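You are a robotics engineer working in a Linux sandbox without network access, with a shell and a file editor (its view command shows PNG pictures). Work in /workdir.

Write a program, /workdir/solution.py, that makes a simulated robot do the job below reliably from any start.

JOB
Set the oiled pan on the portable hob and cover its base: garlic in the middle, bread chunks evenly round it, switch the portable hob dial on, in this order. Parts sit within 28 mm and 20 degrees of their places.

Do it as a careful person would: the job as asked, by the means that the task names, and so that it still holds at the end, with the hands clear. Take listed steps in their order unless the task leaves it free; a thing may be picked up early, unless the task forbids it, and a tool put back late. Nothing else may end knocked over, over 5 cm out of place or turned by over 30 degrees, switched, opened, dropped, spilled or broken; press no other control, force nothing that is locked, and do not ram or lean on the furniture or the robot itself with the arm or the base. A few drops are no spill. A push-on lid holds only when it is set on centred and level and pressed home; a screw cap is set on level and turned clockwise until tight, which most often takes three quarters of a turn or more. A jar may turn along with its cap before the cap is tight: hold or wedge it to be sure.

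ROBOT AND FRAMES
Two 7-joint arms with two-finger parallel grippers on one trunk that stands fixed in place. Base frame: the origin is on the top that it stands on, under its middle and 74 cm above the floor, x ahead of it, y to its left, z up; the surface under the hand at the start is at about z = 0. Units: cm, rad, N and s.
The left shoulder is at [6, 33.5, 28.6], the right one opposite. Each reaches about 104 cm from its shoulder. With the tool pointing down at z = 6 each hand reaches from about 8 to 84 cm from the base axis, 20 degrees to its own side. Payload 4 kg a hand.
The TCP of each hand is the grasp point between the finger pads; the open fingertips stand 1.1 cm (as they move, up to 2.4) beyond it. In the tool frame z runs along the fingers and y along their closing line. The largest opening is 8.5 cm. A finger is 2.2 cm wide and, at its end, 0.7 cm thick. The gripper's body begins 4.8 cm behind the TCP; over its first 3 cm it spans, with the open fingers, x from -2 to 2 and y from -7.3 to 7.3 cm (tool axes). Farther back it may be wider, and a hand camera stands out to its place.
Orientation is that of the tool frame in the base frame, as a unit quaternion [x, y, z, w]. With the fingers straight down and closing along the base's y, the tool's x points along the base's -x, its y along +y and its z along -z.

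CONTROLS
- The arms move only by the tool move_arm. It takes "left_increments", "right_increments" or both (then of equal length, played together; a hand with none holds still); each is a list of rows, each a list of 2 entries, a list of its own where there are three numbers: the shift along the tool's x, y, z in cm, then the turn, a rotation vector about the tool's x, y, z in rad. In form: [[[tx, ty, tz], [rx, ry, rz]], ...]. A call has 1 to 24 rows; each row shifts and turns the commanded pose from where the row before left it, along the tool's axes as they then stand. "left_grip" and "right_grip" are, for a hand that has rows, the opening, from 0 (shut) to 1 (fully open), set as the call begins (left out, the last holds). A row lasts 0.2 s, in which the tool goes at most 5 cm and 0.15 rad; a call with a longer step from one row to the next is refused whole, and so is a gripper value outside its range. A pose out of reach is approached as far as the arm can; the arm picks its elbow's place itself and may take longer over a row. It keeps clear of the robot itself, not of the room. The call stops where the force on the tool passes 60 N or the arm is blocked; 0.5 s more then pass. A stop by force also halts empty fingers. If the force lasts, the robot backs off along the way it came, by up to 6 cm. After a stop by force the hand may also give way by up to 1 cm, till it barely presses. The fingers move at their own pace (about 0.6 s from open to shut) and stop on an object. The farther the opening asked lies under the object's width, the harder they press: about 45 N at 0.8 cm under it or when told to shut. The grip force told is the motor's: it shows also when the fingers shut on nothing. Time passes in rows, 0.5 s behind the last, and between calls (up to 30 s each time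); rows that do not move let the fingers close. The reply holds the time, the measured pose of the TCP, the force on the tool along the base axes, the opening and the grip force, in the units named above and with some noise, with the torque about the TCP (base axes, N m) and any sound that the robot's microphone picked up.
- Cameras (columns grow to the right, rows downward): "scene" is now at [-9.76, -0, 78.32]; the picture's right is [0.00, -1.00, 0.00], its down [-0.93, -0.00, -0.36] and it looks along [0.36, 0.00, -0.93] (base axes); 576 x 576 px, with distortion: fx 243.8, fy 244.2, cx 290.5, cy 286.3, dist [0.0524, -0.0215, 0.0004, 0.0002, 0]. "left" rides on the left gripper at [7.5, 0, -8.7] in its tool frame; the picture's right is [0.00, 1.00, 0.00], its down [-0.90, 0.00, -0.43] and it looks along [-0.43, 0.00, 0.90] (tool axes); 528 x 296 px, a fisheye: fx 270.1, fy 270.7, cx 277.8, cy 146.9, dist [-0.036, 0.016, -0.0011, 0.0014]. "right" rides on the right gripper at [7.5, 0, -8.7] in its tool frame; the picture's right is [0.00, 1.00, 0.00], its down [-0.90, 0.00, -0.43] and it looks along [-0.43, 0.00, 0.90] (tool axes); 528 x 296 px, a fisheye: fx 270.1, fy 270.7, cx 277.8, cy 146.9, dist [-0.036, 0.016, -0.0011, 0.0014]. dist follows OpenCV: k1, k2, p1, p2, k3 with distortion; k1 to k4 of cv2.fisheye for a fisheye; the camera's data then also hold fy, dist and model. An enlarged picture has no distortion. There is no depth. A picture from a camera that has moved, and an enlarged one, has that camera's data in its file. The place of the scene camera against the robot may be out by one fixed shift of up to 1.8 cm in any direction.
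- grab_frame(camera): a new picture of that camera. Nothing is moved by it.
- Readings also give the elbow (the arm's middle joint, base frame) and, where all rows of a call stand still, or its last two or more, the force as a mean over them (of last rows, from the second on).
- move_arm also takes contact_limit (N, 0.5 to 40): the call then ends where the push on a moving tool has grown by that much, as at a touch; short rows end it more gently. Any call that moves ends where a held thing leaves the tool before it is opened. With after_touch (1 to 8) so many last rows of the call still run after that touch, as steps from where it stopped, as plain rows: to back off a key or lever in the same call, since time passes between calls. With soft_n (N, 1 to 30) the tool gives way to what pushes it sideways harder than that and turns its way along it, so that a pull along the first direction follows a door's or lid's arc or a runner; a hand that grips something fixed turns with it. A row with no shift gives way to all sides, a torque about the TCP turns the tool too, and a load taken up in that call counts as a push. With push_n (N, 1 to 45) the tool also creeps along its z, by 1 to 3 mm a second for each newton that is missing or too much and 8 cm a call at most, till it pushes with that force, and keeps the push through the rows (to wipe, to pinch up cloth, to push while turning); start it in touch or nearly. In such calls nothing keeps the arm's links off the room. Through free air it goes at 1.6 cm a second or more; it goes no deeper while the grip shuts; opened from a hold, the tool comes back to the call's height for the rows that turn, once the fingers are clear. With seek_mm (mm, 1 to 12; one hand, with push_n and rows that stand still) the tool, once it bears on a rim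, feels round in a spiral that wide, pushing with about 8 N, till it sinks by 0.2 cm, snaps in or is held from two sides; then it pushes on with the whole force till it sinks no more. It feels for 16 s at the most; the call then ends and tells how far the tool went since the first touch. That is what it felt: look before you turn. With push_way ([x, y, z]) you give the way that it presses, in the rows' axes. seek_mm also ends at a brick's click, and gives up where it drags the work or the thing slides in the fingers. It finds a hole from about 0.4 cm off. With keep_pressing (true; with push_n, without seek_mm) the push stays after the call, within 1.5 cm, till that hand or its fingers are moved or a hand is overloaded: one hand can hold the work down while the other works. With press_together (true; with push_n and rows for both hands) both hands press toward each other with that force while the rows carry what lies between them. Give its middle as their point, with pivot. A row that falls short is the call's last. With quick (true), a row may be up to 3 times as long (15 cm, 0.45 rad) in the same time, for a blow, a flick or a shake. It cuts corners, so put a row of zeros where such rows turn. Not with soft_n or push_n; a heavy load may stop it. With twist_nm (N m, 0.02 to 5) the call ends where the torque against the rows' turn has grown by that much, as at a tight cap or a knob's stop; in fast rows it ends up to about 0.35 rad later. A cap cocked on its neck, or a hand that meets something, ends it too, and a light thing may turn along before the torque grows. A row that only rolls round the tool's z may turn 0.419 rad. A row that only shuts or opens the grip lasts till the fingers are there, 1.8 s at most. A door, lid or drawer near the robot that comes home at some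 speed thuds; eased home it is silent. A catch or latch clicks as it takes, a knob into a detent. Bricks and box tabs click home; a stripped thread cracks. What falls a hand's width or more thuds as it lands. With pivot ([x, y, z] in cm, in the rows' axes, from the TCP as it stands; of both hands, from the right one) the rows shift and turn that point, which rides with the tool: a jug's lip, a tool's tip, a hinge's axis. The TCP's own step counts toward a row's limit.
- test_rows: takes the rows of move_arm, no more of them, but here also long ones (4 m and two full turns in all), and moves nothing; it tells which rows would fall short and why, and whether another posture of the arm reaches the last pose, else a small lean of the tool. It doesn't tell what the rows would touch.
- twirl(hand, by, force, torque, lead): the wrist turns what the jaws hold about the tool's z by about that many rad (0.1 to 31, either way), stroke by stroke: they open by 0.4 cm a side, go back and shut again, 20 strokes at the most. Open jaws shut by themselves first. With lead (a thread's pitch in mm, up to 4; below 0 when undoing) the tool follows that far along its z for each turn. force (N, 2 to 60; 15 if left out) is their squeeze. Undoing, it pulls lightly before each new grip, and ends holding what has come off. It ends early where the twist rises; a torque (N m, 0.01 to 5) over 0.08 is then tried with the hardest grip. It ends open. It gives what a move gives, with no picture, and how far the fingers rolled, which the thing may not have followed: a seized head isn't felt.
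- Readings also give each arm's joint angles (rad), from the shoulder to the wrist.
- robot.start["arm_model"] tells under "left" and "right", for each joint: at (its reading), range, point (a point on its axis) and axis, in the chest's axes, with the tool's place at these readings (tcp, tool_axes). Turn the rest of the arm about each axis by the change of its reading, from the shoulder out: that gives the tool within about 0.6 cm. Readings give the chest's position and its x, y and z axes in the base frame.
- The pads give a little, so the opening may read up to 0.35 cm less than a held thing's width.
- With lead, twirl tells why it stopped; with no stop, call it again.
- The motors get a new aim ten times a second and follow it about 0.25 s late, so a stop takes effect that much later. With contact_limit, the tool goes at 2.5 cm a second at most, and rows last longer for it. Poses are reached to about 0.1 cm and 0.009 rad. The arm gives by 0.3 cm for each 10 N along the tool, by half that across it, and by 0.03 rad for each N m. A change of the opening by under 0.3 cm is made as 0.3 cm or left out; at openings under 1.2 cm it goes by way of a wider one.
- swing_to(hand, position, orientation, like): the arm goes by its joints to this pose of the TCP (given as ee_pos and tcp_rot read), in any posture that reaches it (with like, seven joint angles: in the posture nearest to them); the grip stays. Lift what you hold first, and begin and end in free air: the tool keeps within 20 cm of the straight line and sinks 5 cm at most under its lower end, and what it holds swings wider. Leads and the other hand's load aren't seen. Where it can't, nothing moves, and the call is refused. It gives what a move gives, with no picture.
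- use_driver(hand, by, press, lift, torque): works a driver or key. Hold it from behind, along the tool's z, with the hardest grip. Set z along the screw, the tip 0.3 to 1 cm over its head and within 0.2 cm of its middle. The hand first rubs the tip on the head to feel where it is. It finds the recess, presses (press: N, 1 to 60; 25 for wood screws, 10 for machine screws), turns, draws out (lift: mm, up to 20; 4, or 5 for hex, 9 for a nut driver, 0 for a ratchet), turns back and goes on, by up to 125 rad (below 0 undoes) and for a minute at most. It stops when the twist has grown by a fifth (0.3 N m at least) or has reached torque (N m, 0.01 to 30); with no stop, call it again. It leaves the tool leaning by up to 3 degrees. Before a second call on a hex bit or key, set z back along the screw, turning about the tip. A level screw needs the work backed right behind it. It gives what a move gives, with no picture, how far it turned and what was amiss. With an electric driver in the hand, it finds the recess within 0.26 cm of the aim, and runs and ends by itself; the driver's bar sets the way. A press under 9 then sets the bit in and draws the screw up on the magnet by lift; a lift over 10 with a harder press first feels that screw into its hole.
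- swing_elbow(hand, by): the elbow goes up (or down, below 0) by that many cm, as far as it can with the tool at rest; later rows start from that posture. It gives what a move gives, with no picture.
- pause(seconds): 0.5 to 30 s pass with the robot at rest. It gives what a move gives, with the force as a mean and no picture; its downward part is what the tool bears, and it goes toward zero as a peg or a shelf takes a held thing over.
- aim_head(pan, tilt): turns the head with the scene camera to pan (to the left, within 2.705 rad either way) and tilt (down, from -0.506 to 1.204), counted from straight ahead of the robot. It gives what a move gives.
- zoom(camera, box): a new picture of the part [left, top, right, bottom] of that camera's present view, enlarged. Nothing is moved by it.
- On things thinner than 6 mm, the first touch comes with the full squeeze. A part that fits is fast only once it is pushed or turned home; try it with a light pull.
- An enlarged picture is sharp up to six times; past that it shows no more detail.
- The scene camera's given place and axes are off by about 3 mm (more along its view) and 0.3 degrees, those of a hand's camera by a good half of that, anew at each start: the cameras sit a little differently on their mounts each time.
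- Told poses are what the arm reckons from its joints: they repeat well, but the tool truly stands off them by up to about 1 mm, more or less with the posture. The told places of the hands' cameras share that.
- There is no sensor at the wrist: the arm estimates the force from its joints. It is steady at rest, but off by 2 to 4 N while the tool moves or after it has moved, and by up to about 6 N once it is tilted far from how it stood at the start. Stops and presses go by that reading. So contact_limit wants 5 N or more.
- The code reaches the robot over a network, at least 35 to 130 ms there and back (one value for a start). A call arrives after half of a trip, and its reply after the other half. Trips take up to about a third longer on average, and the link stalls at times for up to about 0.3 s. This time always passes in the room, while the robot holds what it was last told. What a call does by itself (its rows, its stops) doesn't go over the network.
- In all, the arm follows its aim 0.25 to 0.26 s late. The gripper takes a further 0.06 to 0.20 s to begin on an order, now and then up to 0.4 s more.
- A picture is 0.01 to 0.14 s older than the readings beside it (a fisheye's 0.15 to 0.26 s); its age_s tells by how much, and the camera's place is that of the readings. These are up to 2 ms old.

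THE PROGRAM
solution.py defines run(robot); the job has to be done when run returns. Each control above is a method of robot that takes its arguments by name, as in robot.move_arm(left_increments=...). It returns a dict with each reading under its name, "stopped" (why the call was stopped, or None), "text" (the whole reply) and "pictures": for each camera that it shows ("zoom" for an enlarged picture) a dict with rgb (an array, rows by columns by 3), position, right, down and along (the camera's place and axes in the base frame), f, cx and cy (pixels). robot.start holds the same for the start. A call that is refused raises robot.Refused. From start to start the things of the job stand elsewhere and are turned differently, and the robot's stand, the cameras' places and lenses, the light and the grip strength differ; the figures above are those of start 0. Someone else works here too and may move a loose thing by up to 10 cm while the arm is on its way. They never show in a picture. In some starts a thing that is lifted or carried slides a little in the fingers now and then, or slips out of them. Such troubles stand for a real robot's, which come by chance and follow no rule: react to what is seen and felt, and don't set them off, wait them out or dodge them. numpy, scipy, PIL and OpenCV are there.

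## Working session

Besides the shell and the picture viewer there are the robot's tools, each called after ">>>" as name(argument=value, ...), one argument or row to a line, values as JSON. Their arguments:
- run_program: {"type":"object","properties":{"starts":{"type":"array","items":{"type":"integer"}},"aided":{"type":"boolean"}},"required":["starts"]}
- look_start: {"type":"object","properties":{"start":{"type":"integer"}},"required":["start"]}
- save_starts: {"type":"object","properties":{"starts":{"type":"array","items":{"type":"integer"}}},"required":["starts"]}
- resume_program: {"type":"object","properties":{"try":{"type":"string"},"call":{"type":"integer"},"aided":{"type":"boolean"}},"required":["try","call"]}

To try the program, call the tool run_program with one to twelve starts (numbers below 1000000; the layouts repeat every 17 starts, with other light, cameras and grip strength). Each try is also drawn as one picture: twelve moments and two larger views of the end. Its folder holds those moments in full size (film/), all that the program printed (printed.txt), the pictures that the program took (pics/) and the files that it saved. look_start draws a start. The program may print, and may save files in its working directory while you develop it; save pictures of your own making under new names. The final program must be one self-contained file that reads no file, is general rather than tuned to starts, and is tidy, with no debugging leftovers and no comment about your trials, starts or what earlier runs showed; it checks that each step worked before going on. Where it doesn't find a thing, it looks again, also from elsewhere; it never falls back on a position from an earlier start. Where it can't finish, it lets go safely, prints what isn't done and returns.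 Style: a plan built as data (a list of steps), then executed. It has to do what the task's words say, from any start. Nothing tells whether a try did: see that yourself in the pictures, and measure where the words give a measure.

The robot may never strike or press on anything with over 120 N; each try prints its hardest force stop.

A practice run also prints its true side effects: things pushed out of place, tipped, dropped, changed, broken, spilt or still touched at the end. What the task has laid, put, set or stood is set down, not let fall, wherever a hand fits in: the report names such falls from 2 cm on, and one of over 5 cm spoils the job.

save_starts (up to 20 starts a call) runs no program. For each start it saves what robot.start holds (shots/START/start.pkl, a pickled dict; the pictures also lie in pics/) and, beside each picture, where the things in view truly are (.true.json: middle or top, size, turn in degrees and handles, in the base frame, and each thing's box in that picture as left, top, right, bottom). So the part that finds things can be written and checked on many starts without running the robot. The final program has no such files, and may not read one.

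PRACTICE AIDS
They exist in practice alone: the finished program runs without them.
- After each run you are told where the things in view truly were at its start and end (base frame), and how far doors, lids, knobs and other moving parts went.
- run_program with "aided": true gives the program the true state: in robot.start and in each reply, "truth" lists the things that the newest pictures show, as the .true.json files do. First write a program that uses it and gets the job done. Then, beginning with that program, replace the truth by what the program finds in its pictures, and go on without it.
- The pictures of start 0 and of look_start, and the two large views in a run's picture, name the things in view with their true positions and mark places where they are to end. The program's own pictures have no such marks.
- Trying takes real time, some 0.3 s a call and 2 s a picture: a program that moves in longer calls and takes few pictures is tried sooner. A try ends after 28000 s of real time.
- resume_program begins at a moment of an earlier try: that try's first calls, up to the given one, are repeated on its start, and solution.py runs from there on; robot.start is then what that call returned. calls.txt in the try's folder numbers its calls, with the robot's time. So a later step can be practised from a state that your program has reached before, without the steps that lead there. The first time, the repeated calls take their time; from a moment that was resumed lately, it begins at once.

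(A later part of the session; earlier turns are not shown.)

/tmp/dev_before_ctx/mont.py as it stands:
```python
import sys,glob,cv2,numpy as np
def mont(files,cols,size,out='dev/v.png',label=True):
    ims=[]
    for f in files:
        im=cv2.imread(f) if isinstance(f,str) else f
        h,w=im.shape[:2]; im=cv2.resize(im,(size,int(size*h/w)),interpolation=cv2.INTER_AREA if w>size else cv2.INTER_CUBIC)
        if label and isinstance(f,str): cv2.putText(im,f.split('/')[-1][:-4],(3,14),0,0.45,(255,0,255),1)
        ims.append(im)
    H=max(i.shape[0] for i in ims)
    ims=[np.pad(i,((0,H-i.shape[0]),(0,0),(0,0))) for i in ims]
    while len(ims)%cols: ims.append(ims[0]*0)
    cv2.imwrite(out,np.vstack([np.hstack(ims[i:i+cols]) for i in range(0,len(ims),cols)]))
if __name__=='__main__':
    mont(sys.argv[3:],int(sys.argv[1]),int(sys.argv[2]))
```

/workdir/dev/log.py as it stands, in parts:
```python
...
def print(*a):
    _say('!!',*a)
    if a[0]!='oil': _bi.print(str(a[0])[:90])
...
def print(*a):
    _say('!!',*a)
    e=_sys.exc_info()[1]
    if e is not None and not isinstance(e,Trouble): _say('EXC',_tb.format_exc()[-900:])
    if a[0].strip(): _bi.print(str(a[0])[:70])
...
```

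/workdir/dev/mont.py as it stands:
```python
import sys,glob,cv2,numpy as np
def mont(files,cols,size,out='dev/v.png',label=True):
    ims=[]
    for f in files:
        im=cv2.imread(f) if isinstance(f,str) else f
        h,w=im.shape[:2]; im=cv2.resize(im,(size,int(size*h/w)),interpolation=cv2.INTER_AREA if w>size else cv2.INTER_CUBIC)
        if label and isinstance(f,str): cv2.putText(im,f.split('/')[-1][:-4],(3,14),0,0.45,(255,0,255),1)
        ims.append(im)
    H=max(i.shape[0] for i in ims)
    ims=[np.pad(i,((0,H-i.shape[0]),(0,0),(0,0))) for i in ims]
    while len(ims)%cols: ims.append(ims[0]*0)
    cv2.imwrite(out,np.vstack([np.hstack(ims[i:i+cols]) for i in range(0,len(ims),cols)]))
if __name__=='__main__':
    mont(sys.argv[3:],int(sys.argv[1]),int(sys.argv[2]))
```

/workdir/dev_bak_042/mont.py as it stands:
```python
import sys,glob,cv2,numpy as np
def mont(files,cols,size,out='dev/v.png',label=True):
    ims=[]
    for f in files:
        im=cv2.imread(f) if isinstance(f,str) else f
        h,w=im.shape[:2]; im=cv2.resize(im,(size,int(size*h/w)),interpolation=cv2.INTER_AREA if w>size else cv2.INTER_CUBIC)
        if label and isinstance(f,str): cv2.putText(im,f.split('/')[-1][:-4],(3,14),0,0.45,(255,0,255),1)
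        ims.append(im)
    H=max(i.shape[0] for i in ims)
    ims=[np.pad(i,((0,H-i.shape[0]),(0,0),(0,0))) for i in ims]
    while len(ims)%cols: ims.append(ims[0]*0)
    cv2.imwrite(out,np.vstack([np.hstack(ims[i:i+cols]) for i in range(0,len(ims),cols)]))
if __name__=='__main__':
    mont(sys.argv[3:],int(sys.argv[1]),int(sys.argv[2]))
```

>>> run_program(
  starts=[1003,1004,1005,1006,1007,1008,1009,1010,1011],
  aided=false,
)

```text
start 1003: the program ran to its end; ended at 2100 s after 1120 calls; force stops 0; side effects: none; picture: runs/044_start1003/film.png
truly, at the start (base frame, cm): oiled pan middle [47.2, 26.5, 3.3], turned 15.0 degrees; garlic clove middle [43.6, -16.4, 0.9], turned -55.0 degrees; bread chunk middle [27.3, -11.7, 2.3], turned -178.0 degrees; bread chunk middle [29.6, -38.6, 2.4], turned -73.0 degrees; bread chunk middle [13.4, -18.8, 1.5], turned -22.0 degrees; bread chunk middle [22.6, -34.9, 3.1], turned -23.0 degrees; bread chunk middle [39.9, -41.7, 1.5], turned 63.0 degrees; bread chunk middle [15.7, -27.1, 1.5], turned 80.0 degrees; bread chunk middle [37.8, -24.9, 3.1], turned 91.0 degrees; bread chunk middle [40.6, -34.9, 3.1], turned -162.0 degrees; portable hob dial middle [18.8, -3.1, 6.3], turned to 0.0 degrees (shut 0.0, open 90.0); leaflet middle [57.4, -26.6, 13.3], turned -90.0 degrees; bread board middle [30.0, -25.1, 0.8], turned -90.0 degrees
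truly, at the end (base frame, cm): oiled pan middle [31.0, 9.1, 8.5], turned -150.0 degrees; garlic clove middle [34.4, 3.6, 6.6], turned -88.0 degrees; bread chunk middle [38.8, -1.2, 7.2], turned -39.0 degrees; bread chunk middle [39.0, 7.7, 7.2], turned 43.0 degrees; bread chunk middle [30.0, 8.0, 7.2], turned 133.0 degrees; bread chunk middle [39.1, 3.7, 7.2], turned 1.0 degrees; bread chunk middle [29.3, 3.6, 7.2], turned -180.0 degrees; bread chunk middle [29.4, -0.8, 7.2], turned -132.0 degrees; bread chunk middle [34.2, -2.0, 7.2], turned -90.0 degrees; bread chunk middle [34.5, 9.2, 7.2], turned 89.0 degrees; portable hob dial middle [18.8, -3.1, 6.3], turned to 90.0 degrees (shut 0.0, open 90.0); bread board middle [30.0, -25.2, 0.8], turned -90.0 degrees
truly, parts that move: portable hob dial turns from 0 (shut) to 90 (open) degrees: 0 at the start, 0 to 90 on the way, 90 at the end
lay a garlic clove in place 0: the garlic clove has slipped
lay a garlic clove in place 0: the fingers found no garlic clove
lay a garlic clove in place 0: the fingers found no garlic clove
lay a garlic clove in place 0: the fingers found no garlic clove
lay a bread chunk in place 2: the bread chunk has slipped
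lay a bread chunk in place 6: the bread chunk has slipped
lay a bread chunk in place 8: the right arm ended 3.3 cm and 0.00 rad short (stopped in row 3 (right hand): the held thing left the tool; the commanded pose is now the measured one)
lay a bread chunk in place 8: the bread chunk has slipped
lay a bread chunk in place 8: the bread chunk has slipped
Done: the pan is on the hob with its base covered, and the hob is on.

start 1004: the program ran to its end; ended at 759 s after 388 calls; force stops 0; side effects: none; picture: runs/044_start1004/film.png
truly, at the start (base frame, cm): oiled pan middle [34.7, 34.1, 3.3], turned -70.0 degrees; garlic clove middle [44.0, -13.5, 2.5], turned -6.0 degrees; bread chunk middle [33.0, -20.5, 3.1], turned -23.0 degrees; bread chunk middle [19.0, -12.6, 1.5], turned 0.0 degrees; bread chunk middle [35.6, -12.4, 3.1], turned -6.0 degrees; bread chunk middle [21.5, -34.0, 1.5], turned -66.0 degrees; bread chunk middle [32.2, -36.7, 1.5], turned 136.0 degrees; bread chunk middle [21.0, -19.4, 1.5], turned -107.0 degrees; bread chunk middle [43.1, -19.8, 3.1], turned 91.0 degrees; bread chunk middle [40.5, -34.7, 1.5], turned -66.0 degrees; portable hob dial middle [23.8, 1.9, 6.3], turned to 0.0 degrees (shut 0.0, open 90.0); leaflet middle [59.6, -26.4, 13.3], turned -88.0 degrees; bread board middle [35.3, -20.0, 0.8], turned -90.0 degrees
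truly, at the end (base frame, cm): oiled pan middle [35.5, 14.0, 8.5], turned -148.0 degrees; garlic clove middle [38.8, 8.6, 6.6], turned -86.0 degrees; bread chunk middle [38.7, 14.3, 7.2], turned 92.0 degrees; bread chunk middle [38.9, 3.0, 7.2], turned -88.0 degrees; bread chunk middle [34.3, 13.1, 7.2], turned 138.0 degrees; bread chunk middle [43.2, 4.0, 7.2], turned -42.0 degrees; bread chunk middle [44.4, 8.6, 7.2], turned 4.0 degrees; bread chunk middle [34.3, 4.3, 7.2], turned -131.0 degrees; bread chunk middle [43.3, 13.2, 7.2], turned 48.0 degrees; bread chunk middle [33.8, 8.4, 7.2], turned 177.0 degrees; portable hob dial middle [23.8, 1.9, 6.3], turned to 90.0 degrees (shut 0.0, open 90.0); bread board middle [35.3, -20.0, 0.8], turned -90.0 degrees
truly, parts that move: portable hob dial turns from 0 (shut) to 90 (open) degrees: 0 at the start, 0 to 90 on the way, 90 at the end
Done: the pan is on the hob with its base covered, and the hob is on.

start 1005: the program ran to its end; ended at 896 s after 475 calls; force stops 0; side effects: none; picture: runs/044_start1005/film.png
truly, at the start (base frame, cm): oiled pan middle [32.3, 36.4, 3.3], turned -73.0 degrees; garlic clove middle [33.0, -24.1, 2.5], turned -78.0 degrees; bread chunk middle [23.8, -24.9, 3.1], turned 137.0 degrees; bread chunk middle [22.1, -32.8, 2.3], turned -168.0 degrees; bread chunk middle [35.2, -15.0, 3.1], turned -3.0 degrees; bread chunk middle [44.2, -36.6, 1.5], turned 25.0 degrees; bread chunk middle [35.6, -30.3, 3.1], turned -1.0 degrees; bread chunk middle [42.2, -7.8, 2.1], turned -45.0 degrees; bread chunk middle [18.0, -11.6, 1.5], turned 170.0 degrees; bread chunk middle [26.5, -14.8, 3.1], turned 2.0 degrees; portable hob dial middle [23.8, 1.9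, 6.3], turned to 0.0 degrees (shut 0.0, open 90.0); leaflet middle [61.9, -19.6, 13.3], turned -89.0 degrees; bread board middle [35.3, -22.6, 0.8], turned -87.0 degrees
truly, at the end (base frame, cm): oiled pan middle [36.4, 13.8, 8.5], turned -156.0 degrees; garlic clove middle [39.1, 8.0, 6.6], turned -97.0 degrees; bread chunk middle [33.5, 8.6, 7.2], turned 172.0 degrees; bread chunk middle [43.7, 11.7, 7.2], turned 41.0 degrees; bread chunk middle [38.4, 2.4, 7.2], turned -95.0 degrees; bread chunk middle [34.1, 3.9, 7.2], turned -131.0 degrees; bread chunk middle [35.0, 13.0, 7.2], turned 132.0 degrees; bread chunk middle [42.6, 2.7, 7.2], turned -50.0 degrees; bread chunk middle [44.5, 7.2, 7.2], turned -7.0 degrees; bread chunk middle [39.7, 13.7, 7.2], turned 84.0 degrees; portable hob dial middle [23.8, 1.9, 6.3], turned to 90.0 degrees (shut 0.0, open 90.0); bread board middle [35.3, -22.6, 0.8], turned -87.0 degrees
truly, parts that move: portable hob dial turns from 0 (shut) to 90 (open) degrees: 0 at the start, 0 to 90 on the way, 90 at the end
lay a bread chunk in place 7: the fingers found no bread chunk
Done: the pan is on the hob with its base covered, and the hob is on.

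start 1006: the program ran to its end; ended at 2204 s after 1119 calls; force stops 0; side effects: none; picture: runs/044_start1006/film.png
truly, at the start (base frame, cm): oiled pan middle [34.5, 46.7, 3.3], turned -133.0 degrees; garlic clove middle [23.1, -1.2, 0.8], turned 176.0 degrees; bread chunk middle [39.8, -30.7, 1.5], turned -115.0 degrees; bread chunk middle [24.1, -22.1, 3.1], turned 164.0 degrees; bread chunk middle [35.3, -7.5, 3.1], turned -6.0 degrees; bread chunk middle [49.7, -8.0, 2.0], turned 6.0 degrees; bread chunk middle [34.9, -22.7, 3.1], turned -4.0 degrees; bread chunk middle [19.1, -9.7, 1.5], turned -107.0 degrees; bread chunk middle [42.8, -14.9, 3.1], turned 91.0 degrees; bread chunk middle [32.1, -29.5, 1.5], turned -66.0 degrees; portable hob dial middle [23.8, 6.9, 6.3], turned to 0.0 degrees (shut 0.0, open 90.0); leaflet middle [62.4, -16.6, 13.3], turned -90.0 degrees; bread board middle [35.0, -15.1, 0.8], turned -90.0 degrees
truly, at the end (base frame, cm): oiled pan middle [35.6, 19.3, 8.5], turned -151.0 degrees; garlic clove middle [38.8, 13.9, 6.6], turned -90.0 degrees; bread chunk middle [34.5, 18.8, 7.2], turned 138.0 degrees; bread chunk middle [32.8, 13.3, 7.2], turned -175.0 degrees; bread chunk middle [43.4, 18.2, 7.2], turned 43.0 degrees; bread chunk middle [44.4, 13.6, 7.2], turned 0.0 degrees; bread chunk middle [42.6, 9.1, 7.2], turned -45.0 degrees; bread chunk middle [39.1, 19.5, 7.2], turned 82.0 degrees; bread chunk middle [34.3, 9.3, 7.2], turned -136.0 degrees; bread chunk middle [38.3, 8.8, 7.2], turned -97.0 degrees; portable hob dial middle [23.8, 6.9, 6.3], turned to 90.0 degrees (shut 0.0, open 90.0); bread board middle [35.0, -15.1, 0.8], turned -90.0 degrees
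truly, parts that move: portable hob dial turns from 0 (shut) to 90 (open) degrees: 0 at the start, 0 to 90 on the way, 90 at the end
lay a garlic clove in place 0: the garlic clove has slipped
lay a garlic clove in place 0: the right arm ended 3.2 cm and 0.01 rad short (stopped in row 3 (right hand): the held thing left the tool; the commanded pose is now the measured one)
lay a garlic clove in place 0: the garlic clove has slipped
lay a garlic clove in place 0: the right arm ended 3.1 cm and 1.05 rad short (stopped in row 13 (right hand): the held thing left the tool; the commanded pose is now the measured one)
lay a bread chunk in place 3: the right arm ended 25.7 cm and 0.19 rad short (stopped in row 9 (right hand): the held thing left the tool; the commanded pose is now the measured one)
lay a bread chunk in place 6: the right arm ended 1.3 cm and 0.01 rad short (stopped in row 19 (right hand): the held thing left the tool; the commanded pose is now the measured one)
lay a bread chunk in place 7: the fingers found no bread chunk
Done: the pan is on the hob with its base covered, and the hob is on.

start 1007: the program ran to its end; ended at 1092 s after 576 calls; force stops 0; side effects: none; picture: runs/044_start1007/film.png
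truly, at the start (base frame, cm): oiled pan middle [38.0, 36.0, 3.3], turned 60.0 degrees; garlic clove middle [21.0, -17.0, 0.9], turned 97.0 degrees; bread chunk middle [37.9, -7.2, 3.1], turned -143.0 degrees; bread chunk middle [23.8, -36.4, 1.5], turned 83.0 degrees; bread chunk middle [33.5, -36.5, 1.5], turned -89.0 degrees; bread chunk middle [40.8, -35.8, 1.5], turned -124.0 degrees; bread chunk middle [36.5, -26.2, 3.1], turned -9.0 degrees; bread chunk middle [31.5, -18.2, 3.1], turned -38.0 degrees; bread chunk middle [44.9, -19.1, 3.1], turned 86.0 degrees; bread chunk middle [26.2, -7.2, 3.1], turned 169.0 degrees; portable hob dial middle [23.8, 1.9, 6.3], turned to 0.0 degrees (shut 0.0, open 90.0); leaflet middle [62.5, -26.0, 13.3], turned -91.0 degrees; bread board middle [37.2, -18.6, 0.8], turned -94.0 degrees
truly, at the end (base frame, cm): oiled pan middle [35.7, 13.6, 8.5], turned -150.0 degrees; garlic clove middle [39.0, 8.0, 6.6], turned -93.0 degrees; bread chunk middle [43.5, 3.5, 7.2], turned -44.0 degrees; bread chunk middle [44.6, 8.1, 7.2], turned -1.0 degrees; bread chunk middle [35.0, 12.8, 7.2], turned 133.0 degrees; bread chunk middle [38.8, 2.4, 7.2], turned -92.0 degrees; bread chunk middle [33.5, 8.2, 7.2], turned -180.0 degrees; bread chunk middle [39.1, 13.5, 7.2], turned 81.0 degrees; bread chunk middle [43.5, 12.5, 7.2], turned 45.0 degrees; bread chunk middle [34.3, 4.0, 7.2], turned -130.0 degrees; portable hob dial middle [23.8, 1.9, 6.3], turned to 90.0 degrees (shut 0.0, open 90.0); bread board middle [37.2, -18.6, 0.8], turned -94.0 degrees
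truly, parts that move: portable hob dial turns from 0 (shut) to 90 (open) degrees: 0 at the start, 0 to 90 on the way, 90 at the end
set the pan on the hob: the left arm ended 12.5 cm and 2.59 rad short (stopped in row 10 (left hand): the held thing left the tool; the commanded pose is now the measured one)
lay a bread chunk in place 5: a bread chunk is not where it was seen
Done: the pan is on the hob with its base covered, and the hob is on.

start 1008: the program ran to its end; ended at 1086 s after 588 calls; force stops 0; side effects: none; picture: runs/044_start1008/film.png
truly, at the start (base frame, cm): oiled pan middle [44.5, 51.3, 3.3], turned 154.0 degrees; garlic clove middle [19.2, -17.9, 0.9], turned 115.0 degrees; bread chunk middle [29.5, -21.4, 3.1], turned 65.0 degrees; bread chunk middle [35.9, -29.4, 1.5], turned -58.0 degrees; bread chunk middle [37.0, -7.3, 3.1], turned -7.0 degrees; bread chunk middle [27.7, -31.7, 1.5], turned 78.0 degrees; bread chunk middle [36.4, -22.5, 3.1], turned -6.0 degrees; bread chunk middle [44.6, -7.1, 3.1], turned -38.0 degrees; bread chunk middle [17.7, -11.9, 1.5], turned 5.0 degrees; bread chunk middle [48.3, -29.5, 1.5], turned 27.0 degrees; portable hob dial middle [23.8, 6.9, 6.3], turned to 0.0 degrees (shut 0.0, open 90.0); leaflet middle [62.4, -16.6, 13.3], turned -90.0 degrees; bread board middle [36.6, -14.9, 0.8], turned -91.0 degrees
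truly, at the end (base frame, cm): oiled pan middle [35.9, 18.9, 8.5], turned -150.0 degrees; garlic clove middle [39.2, 13.4, 6.6], turned -91.0 degrees; bread chunk middle [39.0, 8.0, 7.2], turned -90.0 degrees; bread chunk middle [43.5, 8.7, 7.2], turned -43.0 degrees; bread chunk middle [43.6, 17.9, 7.2], turned 45.0 degrees; bread chunk middle [39.2, 19.0, 7.2], turned 91.0 degrees; bread chunk middle [33.5, 13.6, 7.2], turned -180.0 degrees; bread chunk middle [34.7, 18.0, 7.2], turned 136.0 degrees; bread chunk middle [34.8, 9.2, 7.2], turned -137.0 degrees; bread chunk middle [44.7, 13.4, 7.2], turned 2.0 degrees; portable hob dial middle [23.8, 6.9, 6.3], turned to 90.0 degrees (shut 0.0, open 90.0); bread board middle [36.6, -14.9, 0.8], turned -91.0 degrees
truly, parts that move: portable hob dial turns from 0 (shut) to 90 (open) degrees: 0 at the start, 0 to 90 on the way, 90 at the end
lay a bread chunk in place 2: the fingers found no bread chunk
lay a bread chunk in place 6: the right arm ended 28.1 cm and 3.01 rad short (stopped in row 1 (right hand): the held thing left the tool; the commanded pose is now the measured one)
lay a bread chunk in place 7: the bread chunk has slipped
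Done: the pan is on the hob with its base covered, and the hob is on.

start 1009: the program ran to its end; ended at 834 s after 443 calls; force stops 0; side effects: none; picture: runs/044_start1009/film.png
truly, at the start (base frame, cm): oiled pan middle [41.7, 39.6, 3.3], turned 94.0 degrees; garlic clove middle [30.0, -24.3, 2.5], turned 152.0 degrees; bread chunk middle [47.5, -23.9, 3.1], turned -44.0 degrees; bread chunk middle [30.3, -39.8, 3.1], turned -164.0 degrees; bread chunk middle [37.1, -21.7, 3.1], turned -5.0 degrees; bread chunk middle [28.1, -31.2, 3.1], turned -69.0 degrees; bread chunk middle [28.8, -46.7, 1.5], turned 16.0 degrees; bread chunk middle [42.0, -45.5, 1.5], turned 101.0 degrees; bread chunk middle [17.8, -37.1, 1.5], turned 135.0 degrees; bread chunk middle [19.2, -28.0, 1.5], turned -48.0 degrees; portable hob dial middle [23.8, -8.1, 6.3], turned to 0.0 degrees (shut 0.0, open 90.0); leaflet middle [62.4, -31.6, 13.3], turned -90.0 degrees; bread board middle [37.0, -29.3, 0.8], turned -89.0 degrees
truly, at the end (base frame, cm): oiled pan middle [35.5, 3.7, 8.5], turned -149.0 degrees; garlic clove middle [39.1, -1.6, 6.6], turned -92.0 degrees; bread chunk middle [43.6, 2.9, 7.2], turned 46.0 degrees; bread chunk middle [44.7, -1.7, 7.2], turned -5.0 degrees; bread chunk middle [39.2, 4.0, 7.2], turned 95.0 degrees; bread chunk middle [34.4, -5.9, 7.2], turned -131.0 degrees; bread chunk middle [39.0, -6.9, 7.2], turned -87.0 degrees; bread chunk middle [34.8, 3.1, 7.2], turned 134.0 degrees; bread chunk middle [33.6, -1.4, 7.2], turned -177.0 degrees; bread chunk middle [43.4, -6.3, 7.2], turned -45.0 degrees; portable hob dial middle [23.8, -8.1, 6.3], turned to 90.0 degrees (shut 0.0, open 90.0); bread board middle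 [37.0, -29.3, 0.8], turned -89.0 degrees
truly, parts that move: portable hob dial turns from 0 (shut) to 90 (open) degrees: 0 at the start, 0 to 90 on the way, 90 at the end
lay a bread chunk in place 2: the right arm ended 37.5 cm and 0.79 rad short (stopped in row 10 (right hand): the held thing left the tool; the commanded pose is now the measured one)
Done: the pan is on the hob with its base covered, and the hob is on.

start 1010: the program ran to its end; ended at 838 s after 447 calls; force stops 0; side effects: none; picture: runs/044_start1010/film.png
truly, at the start (base frame, cm): oiled pan middle [36.1, 42.5, 3.3], turned -120.0 degrees; garlic clove middle [46.5, -7.2, 2.5], turned 12.0 degrees; bread chunk middle [22.0, -34.4, 1.5], turned -118.0 degrees; bread chunk middle [33.6, -29.6, 3.1], turned 4.0 degrees; bread chunk middle [32.0, -37.4, 1.5], turned -154.0 degrees; bread chunk middle [19.6, -6.8, 1.5], turned -172.0 degrees; bread chunk middle [18.8, -26.3, 1.5], turned -64.0 degrees; bread chunk middle [42.6, -36.2, 1.5], turned -168.0 degrees; bread chunk middle [43.5, -18.9, 3.1], turned 94.0 degrees; bread chunk middle [47.4, -26.6, 3.1], turned 108.0 degrees; portable hob dial middle [23.8, 1.9, 6.3], turned to 0.0 degrees (shut 0.0, open 90.0); leaflet middle [62.4, -21.6, 13.3], turned -90.0 degrees; bread board middle [35.7, -19.5, 0.8], turned -87.0 degrees
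truly, at the end (base frame, cm): oiled pan middle [36.0, 14.2, 8.5], turned -154.0 degrees; garlic clove middle [38.9, 8.7, 6.6], turned -94.0 degrees; bread chunk middle [33.4, 9.1, 7.2], turned 169.0 degrees; bread chunk middle [39.5, 14.2, 7.2], turned 85.0 degrees; bread chunk middle [33.9, 4.7, 7.2], turned -137.0 degrees; bread chunk middle [43.0, 3.6, 7.2], turned -47.0 degrees; bread chunk middle [38.3, 2.8, 7.2], turned -96.0 degrees; bread chunk middle [44.4, 8.1, 7.2], turned -5.0 degrees; bread chunk middle [35.1, 13.6, 7.2], turned 134.0 degrees; bread chunk middle [43.7, 12.6, 7.2], turned 37.0 degrees; portable hob dial middle [23.8, 1.9, 6.3], turned to 90.0 degrees (shut 0.0, open 90.0); bread board middle [35.7, -19.5, 0.8], turned -87.0 degrees
truly, parts that move: portable hob dial turns from 0 (shut) to 90 (open) degrees: 0 at the start, 0 to 90 on the way, 90 at the end
lay a bread chunk in place 1: the fingers found no bread chunk
Done: the pan is on the hob with its base covered, and the hob is on.

start 1011: the program ran to its end; ended at 1321 s after 676 calls; force stops 0; side effects: none; picture: runs/044_start1011/film.png
truly, at the start (base frame, cm): oiled pan middle [39.0, 43.9, 3.3], turned 49.0 degrees; garlic clove middle [21.6, -24.3, 0.9], turned 50.0 degrees; bread chunk middle [24.1, -9.3, 3.1], turned -58.0 degrees; bread chunk middle [38.0, -29.2, 1.5], turned 22.0 degrees; bread chunk middle [35.3, -7.5, 3.1], turned -6.0 degrees; bread chunk middle [20.3, -17.0, 1.5], turned 100.0 degrees; bread chunk middle [32.3, -31.3, 1.5], turned 32.0 degrees; bread chunk middle [50.8, -8.5, 1.2], turned -167.0 degrees; bread chunk middle [42.8, -14.9, 3.1], turned 91.0 degrees; bread chunk middle [18.9, 0.7, 1.5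], turned 83.0 degrees; portable hob dial middle [23.8, 6.9, 6.3], turned to 0.0 degrees (shut 0.0, open 90.0); bread board middle [35.0, -15.1, 0.8], turned -90.0 degrees; leaflet middle [62.4, -16.6, 13.3], turned -90.0 degrees
truly, at the end (base frame, cm): oiled pan middle [35.6, 18.9, 8.5], turned -153.0 degrees; garlic clove middle [38.8, 13.3, 6.6], turned -93.0 degrees; bread chunk middle [44.2, 12.7, 7.2], turned -8.0 degrees; bread chunk middle [43.1, 17.4, 7.2], turned 46.0 degrees; bread chunk middle [38.2, 8.1, 7.2], turned -98.0 degrees; bread chunk middle [34.7, 18.1, 7.2], turned 131.0 degrees; bread chunk middle [39.2, 18.2, 7.2], turned 86.0 degrees; bread chunk middle [42.5, 8.2, 7.2], turned -47.0 degrees; bread chunk middle [33.8, 13.6, 7.2], turned 172.0 degrees; bread chunk middle [33.6, 9.2, 7.2], turned -138.0 degrees; portable hob dial middle [23.8, 6.9, 6.3], turned to 90.0 degrees (shut 0.0, open 90.0); bread board middle [35.0, -15.1, 0.8], turned -90.0 degrees
truly, parts that move: portable hob dial turns from 0 (shut) to 90 (open) degrees: 0 at the start, 0 to 90 on the way, 90 at the end
lay a garlic clove in place 0: a garlic clove is not where it was seen
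lay a bread chunk in place 1: the bread chunk has slipped
Done: the pan is on the hob with its base covered, and the hob is on.
```

```bash
cd /workdir
cmp solution.py dev/final_v1.py && ls runs/044_start1003/film && rm -f dev/v.png && python - <<'E'
import cv2,sys,glob
sys.path.insert(0,'dev')
from mont import mont
im=cv2.imread('runs/044_start1006/film.png'); print(im.shape)
cv2.imwrite('dev/v.png',cv2.resize(im,None,fx=min(1,1400/im.shape[1]),fy=min(1,1400/im.shape[1]),interpolation=cv2.INTER_AREA))
E
```

```text
00_0s.png
01_56s.png
02_122s.png
03_217s.png
04_308s.png
05_487s.png
06_705s.png
07_1043s.png
08_1222s.png
09_1504s.png
10_1766s.png
11_2100s.png
(1000, 1280, 3)
```

View /workdir/dev/v.png

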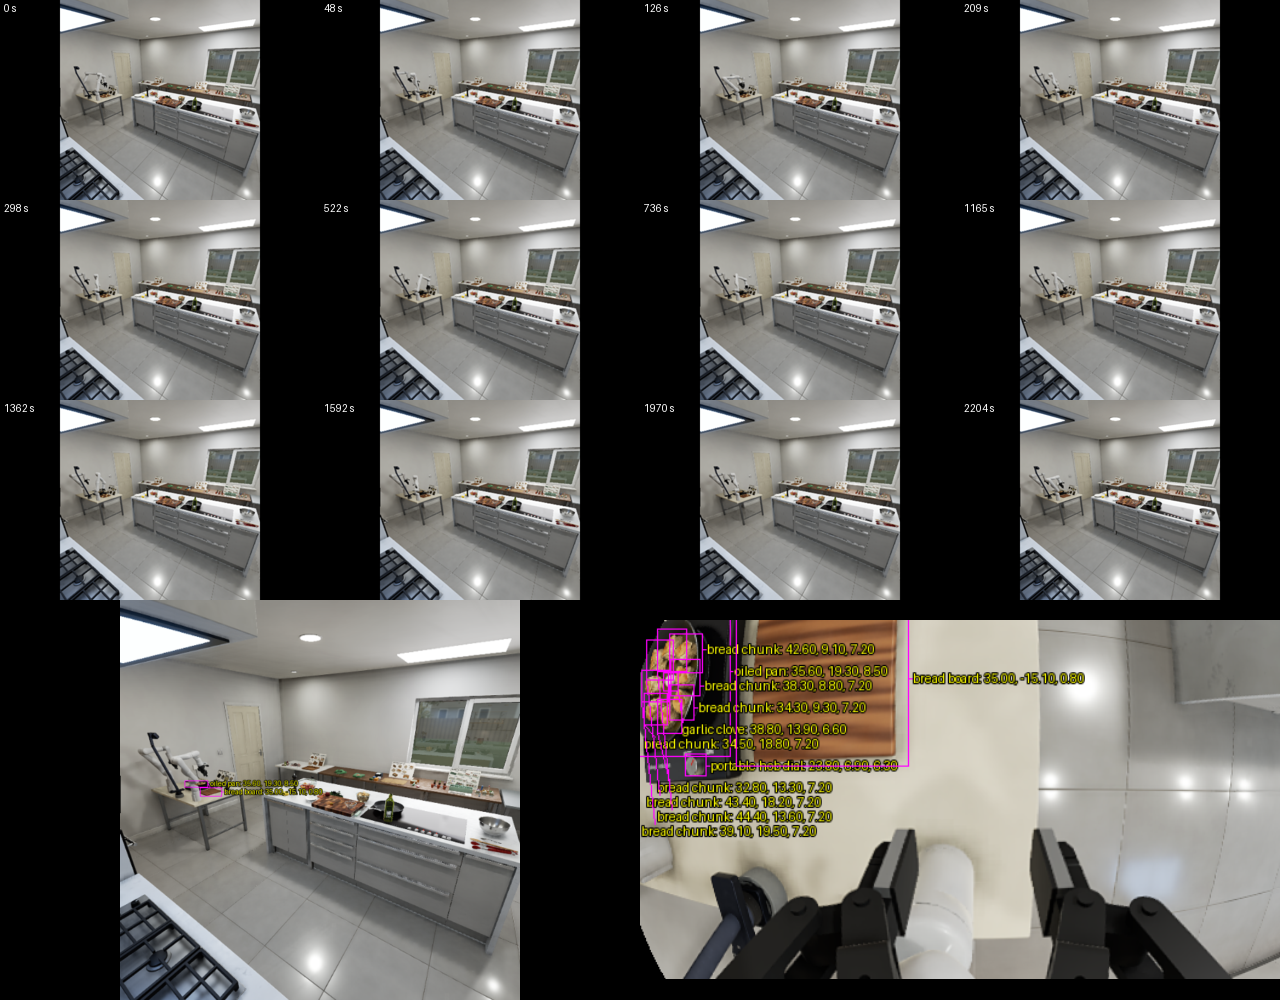

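```bash
cd /workdir && cmp solution.py dev/final_v1.py && wc -l solution.py && ls runs | tail -3
```

```text
1770 solution.py
044_start1009
044_start1010
044_start1011
```

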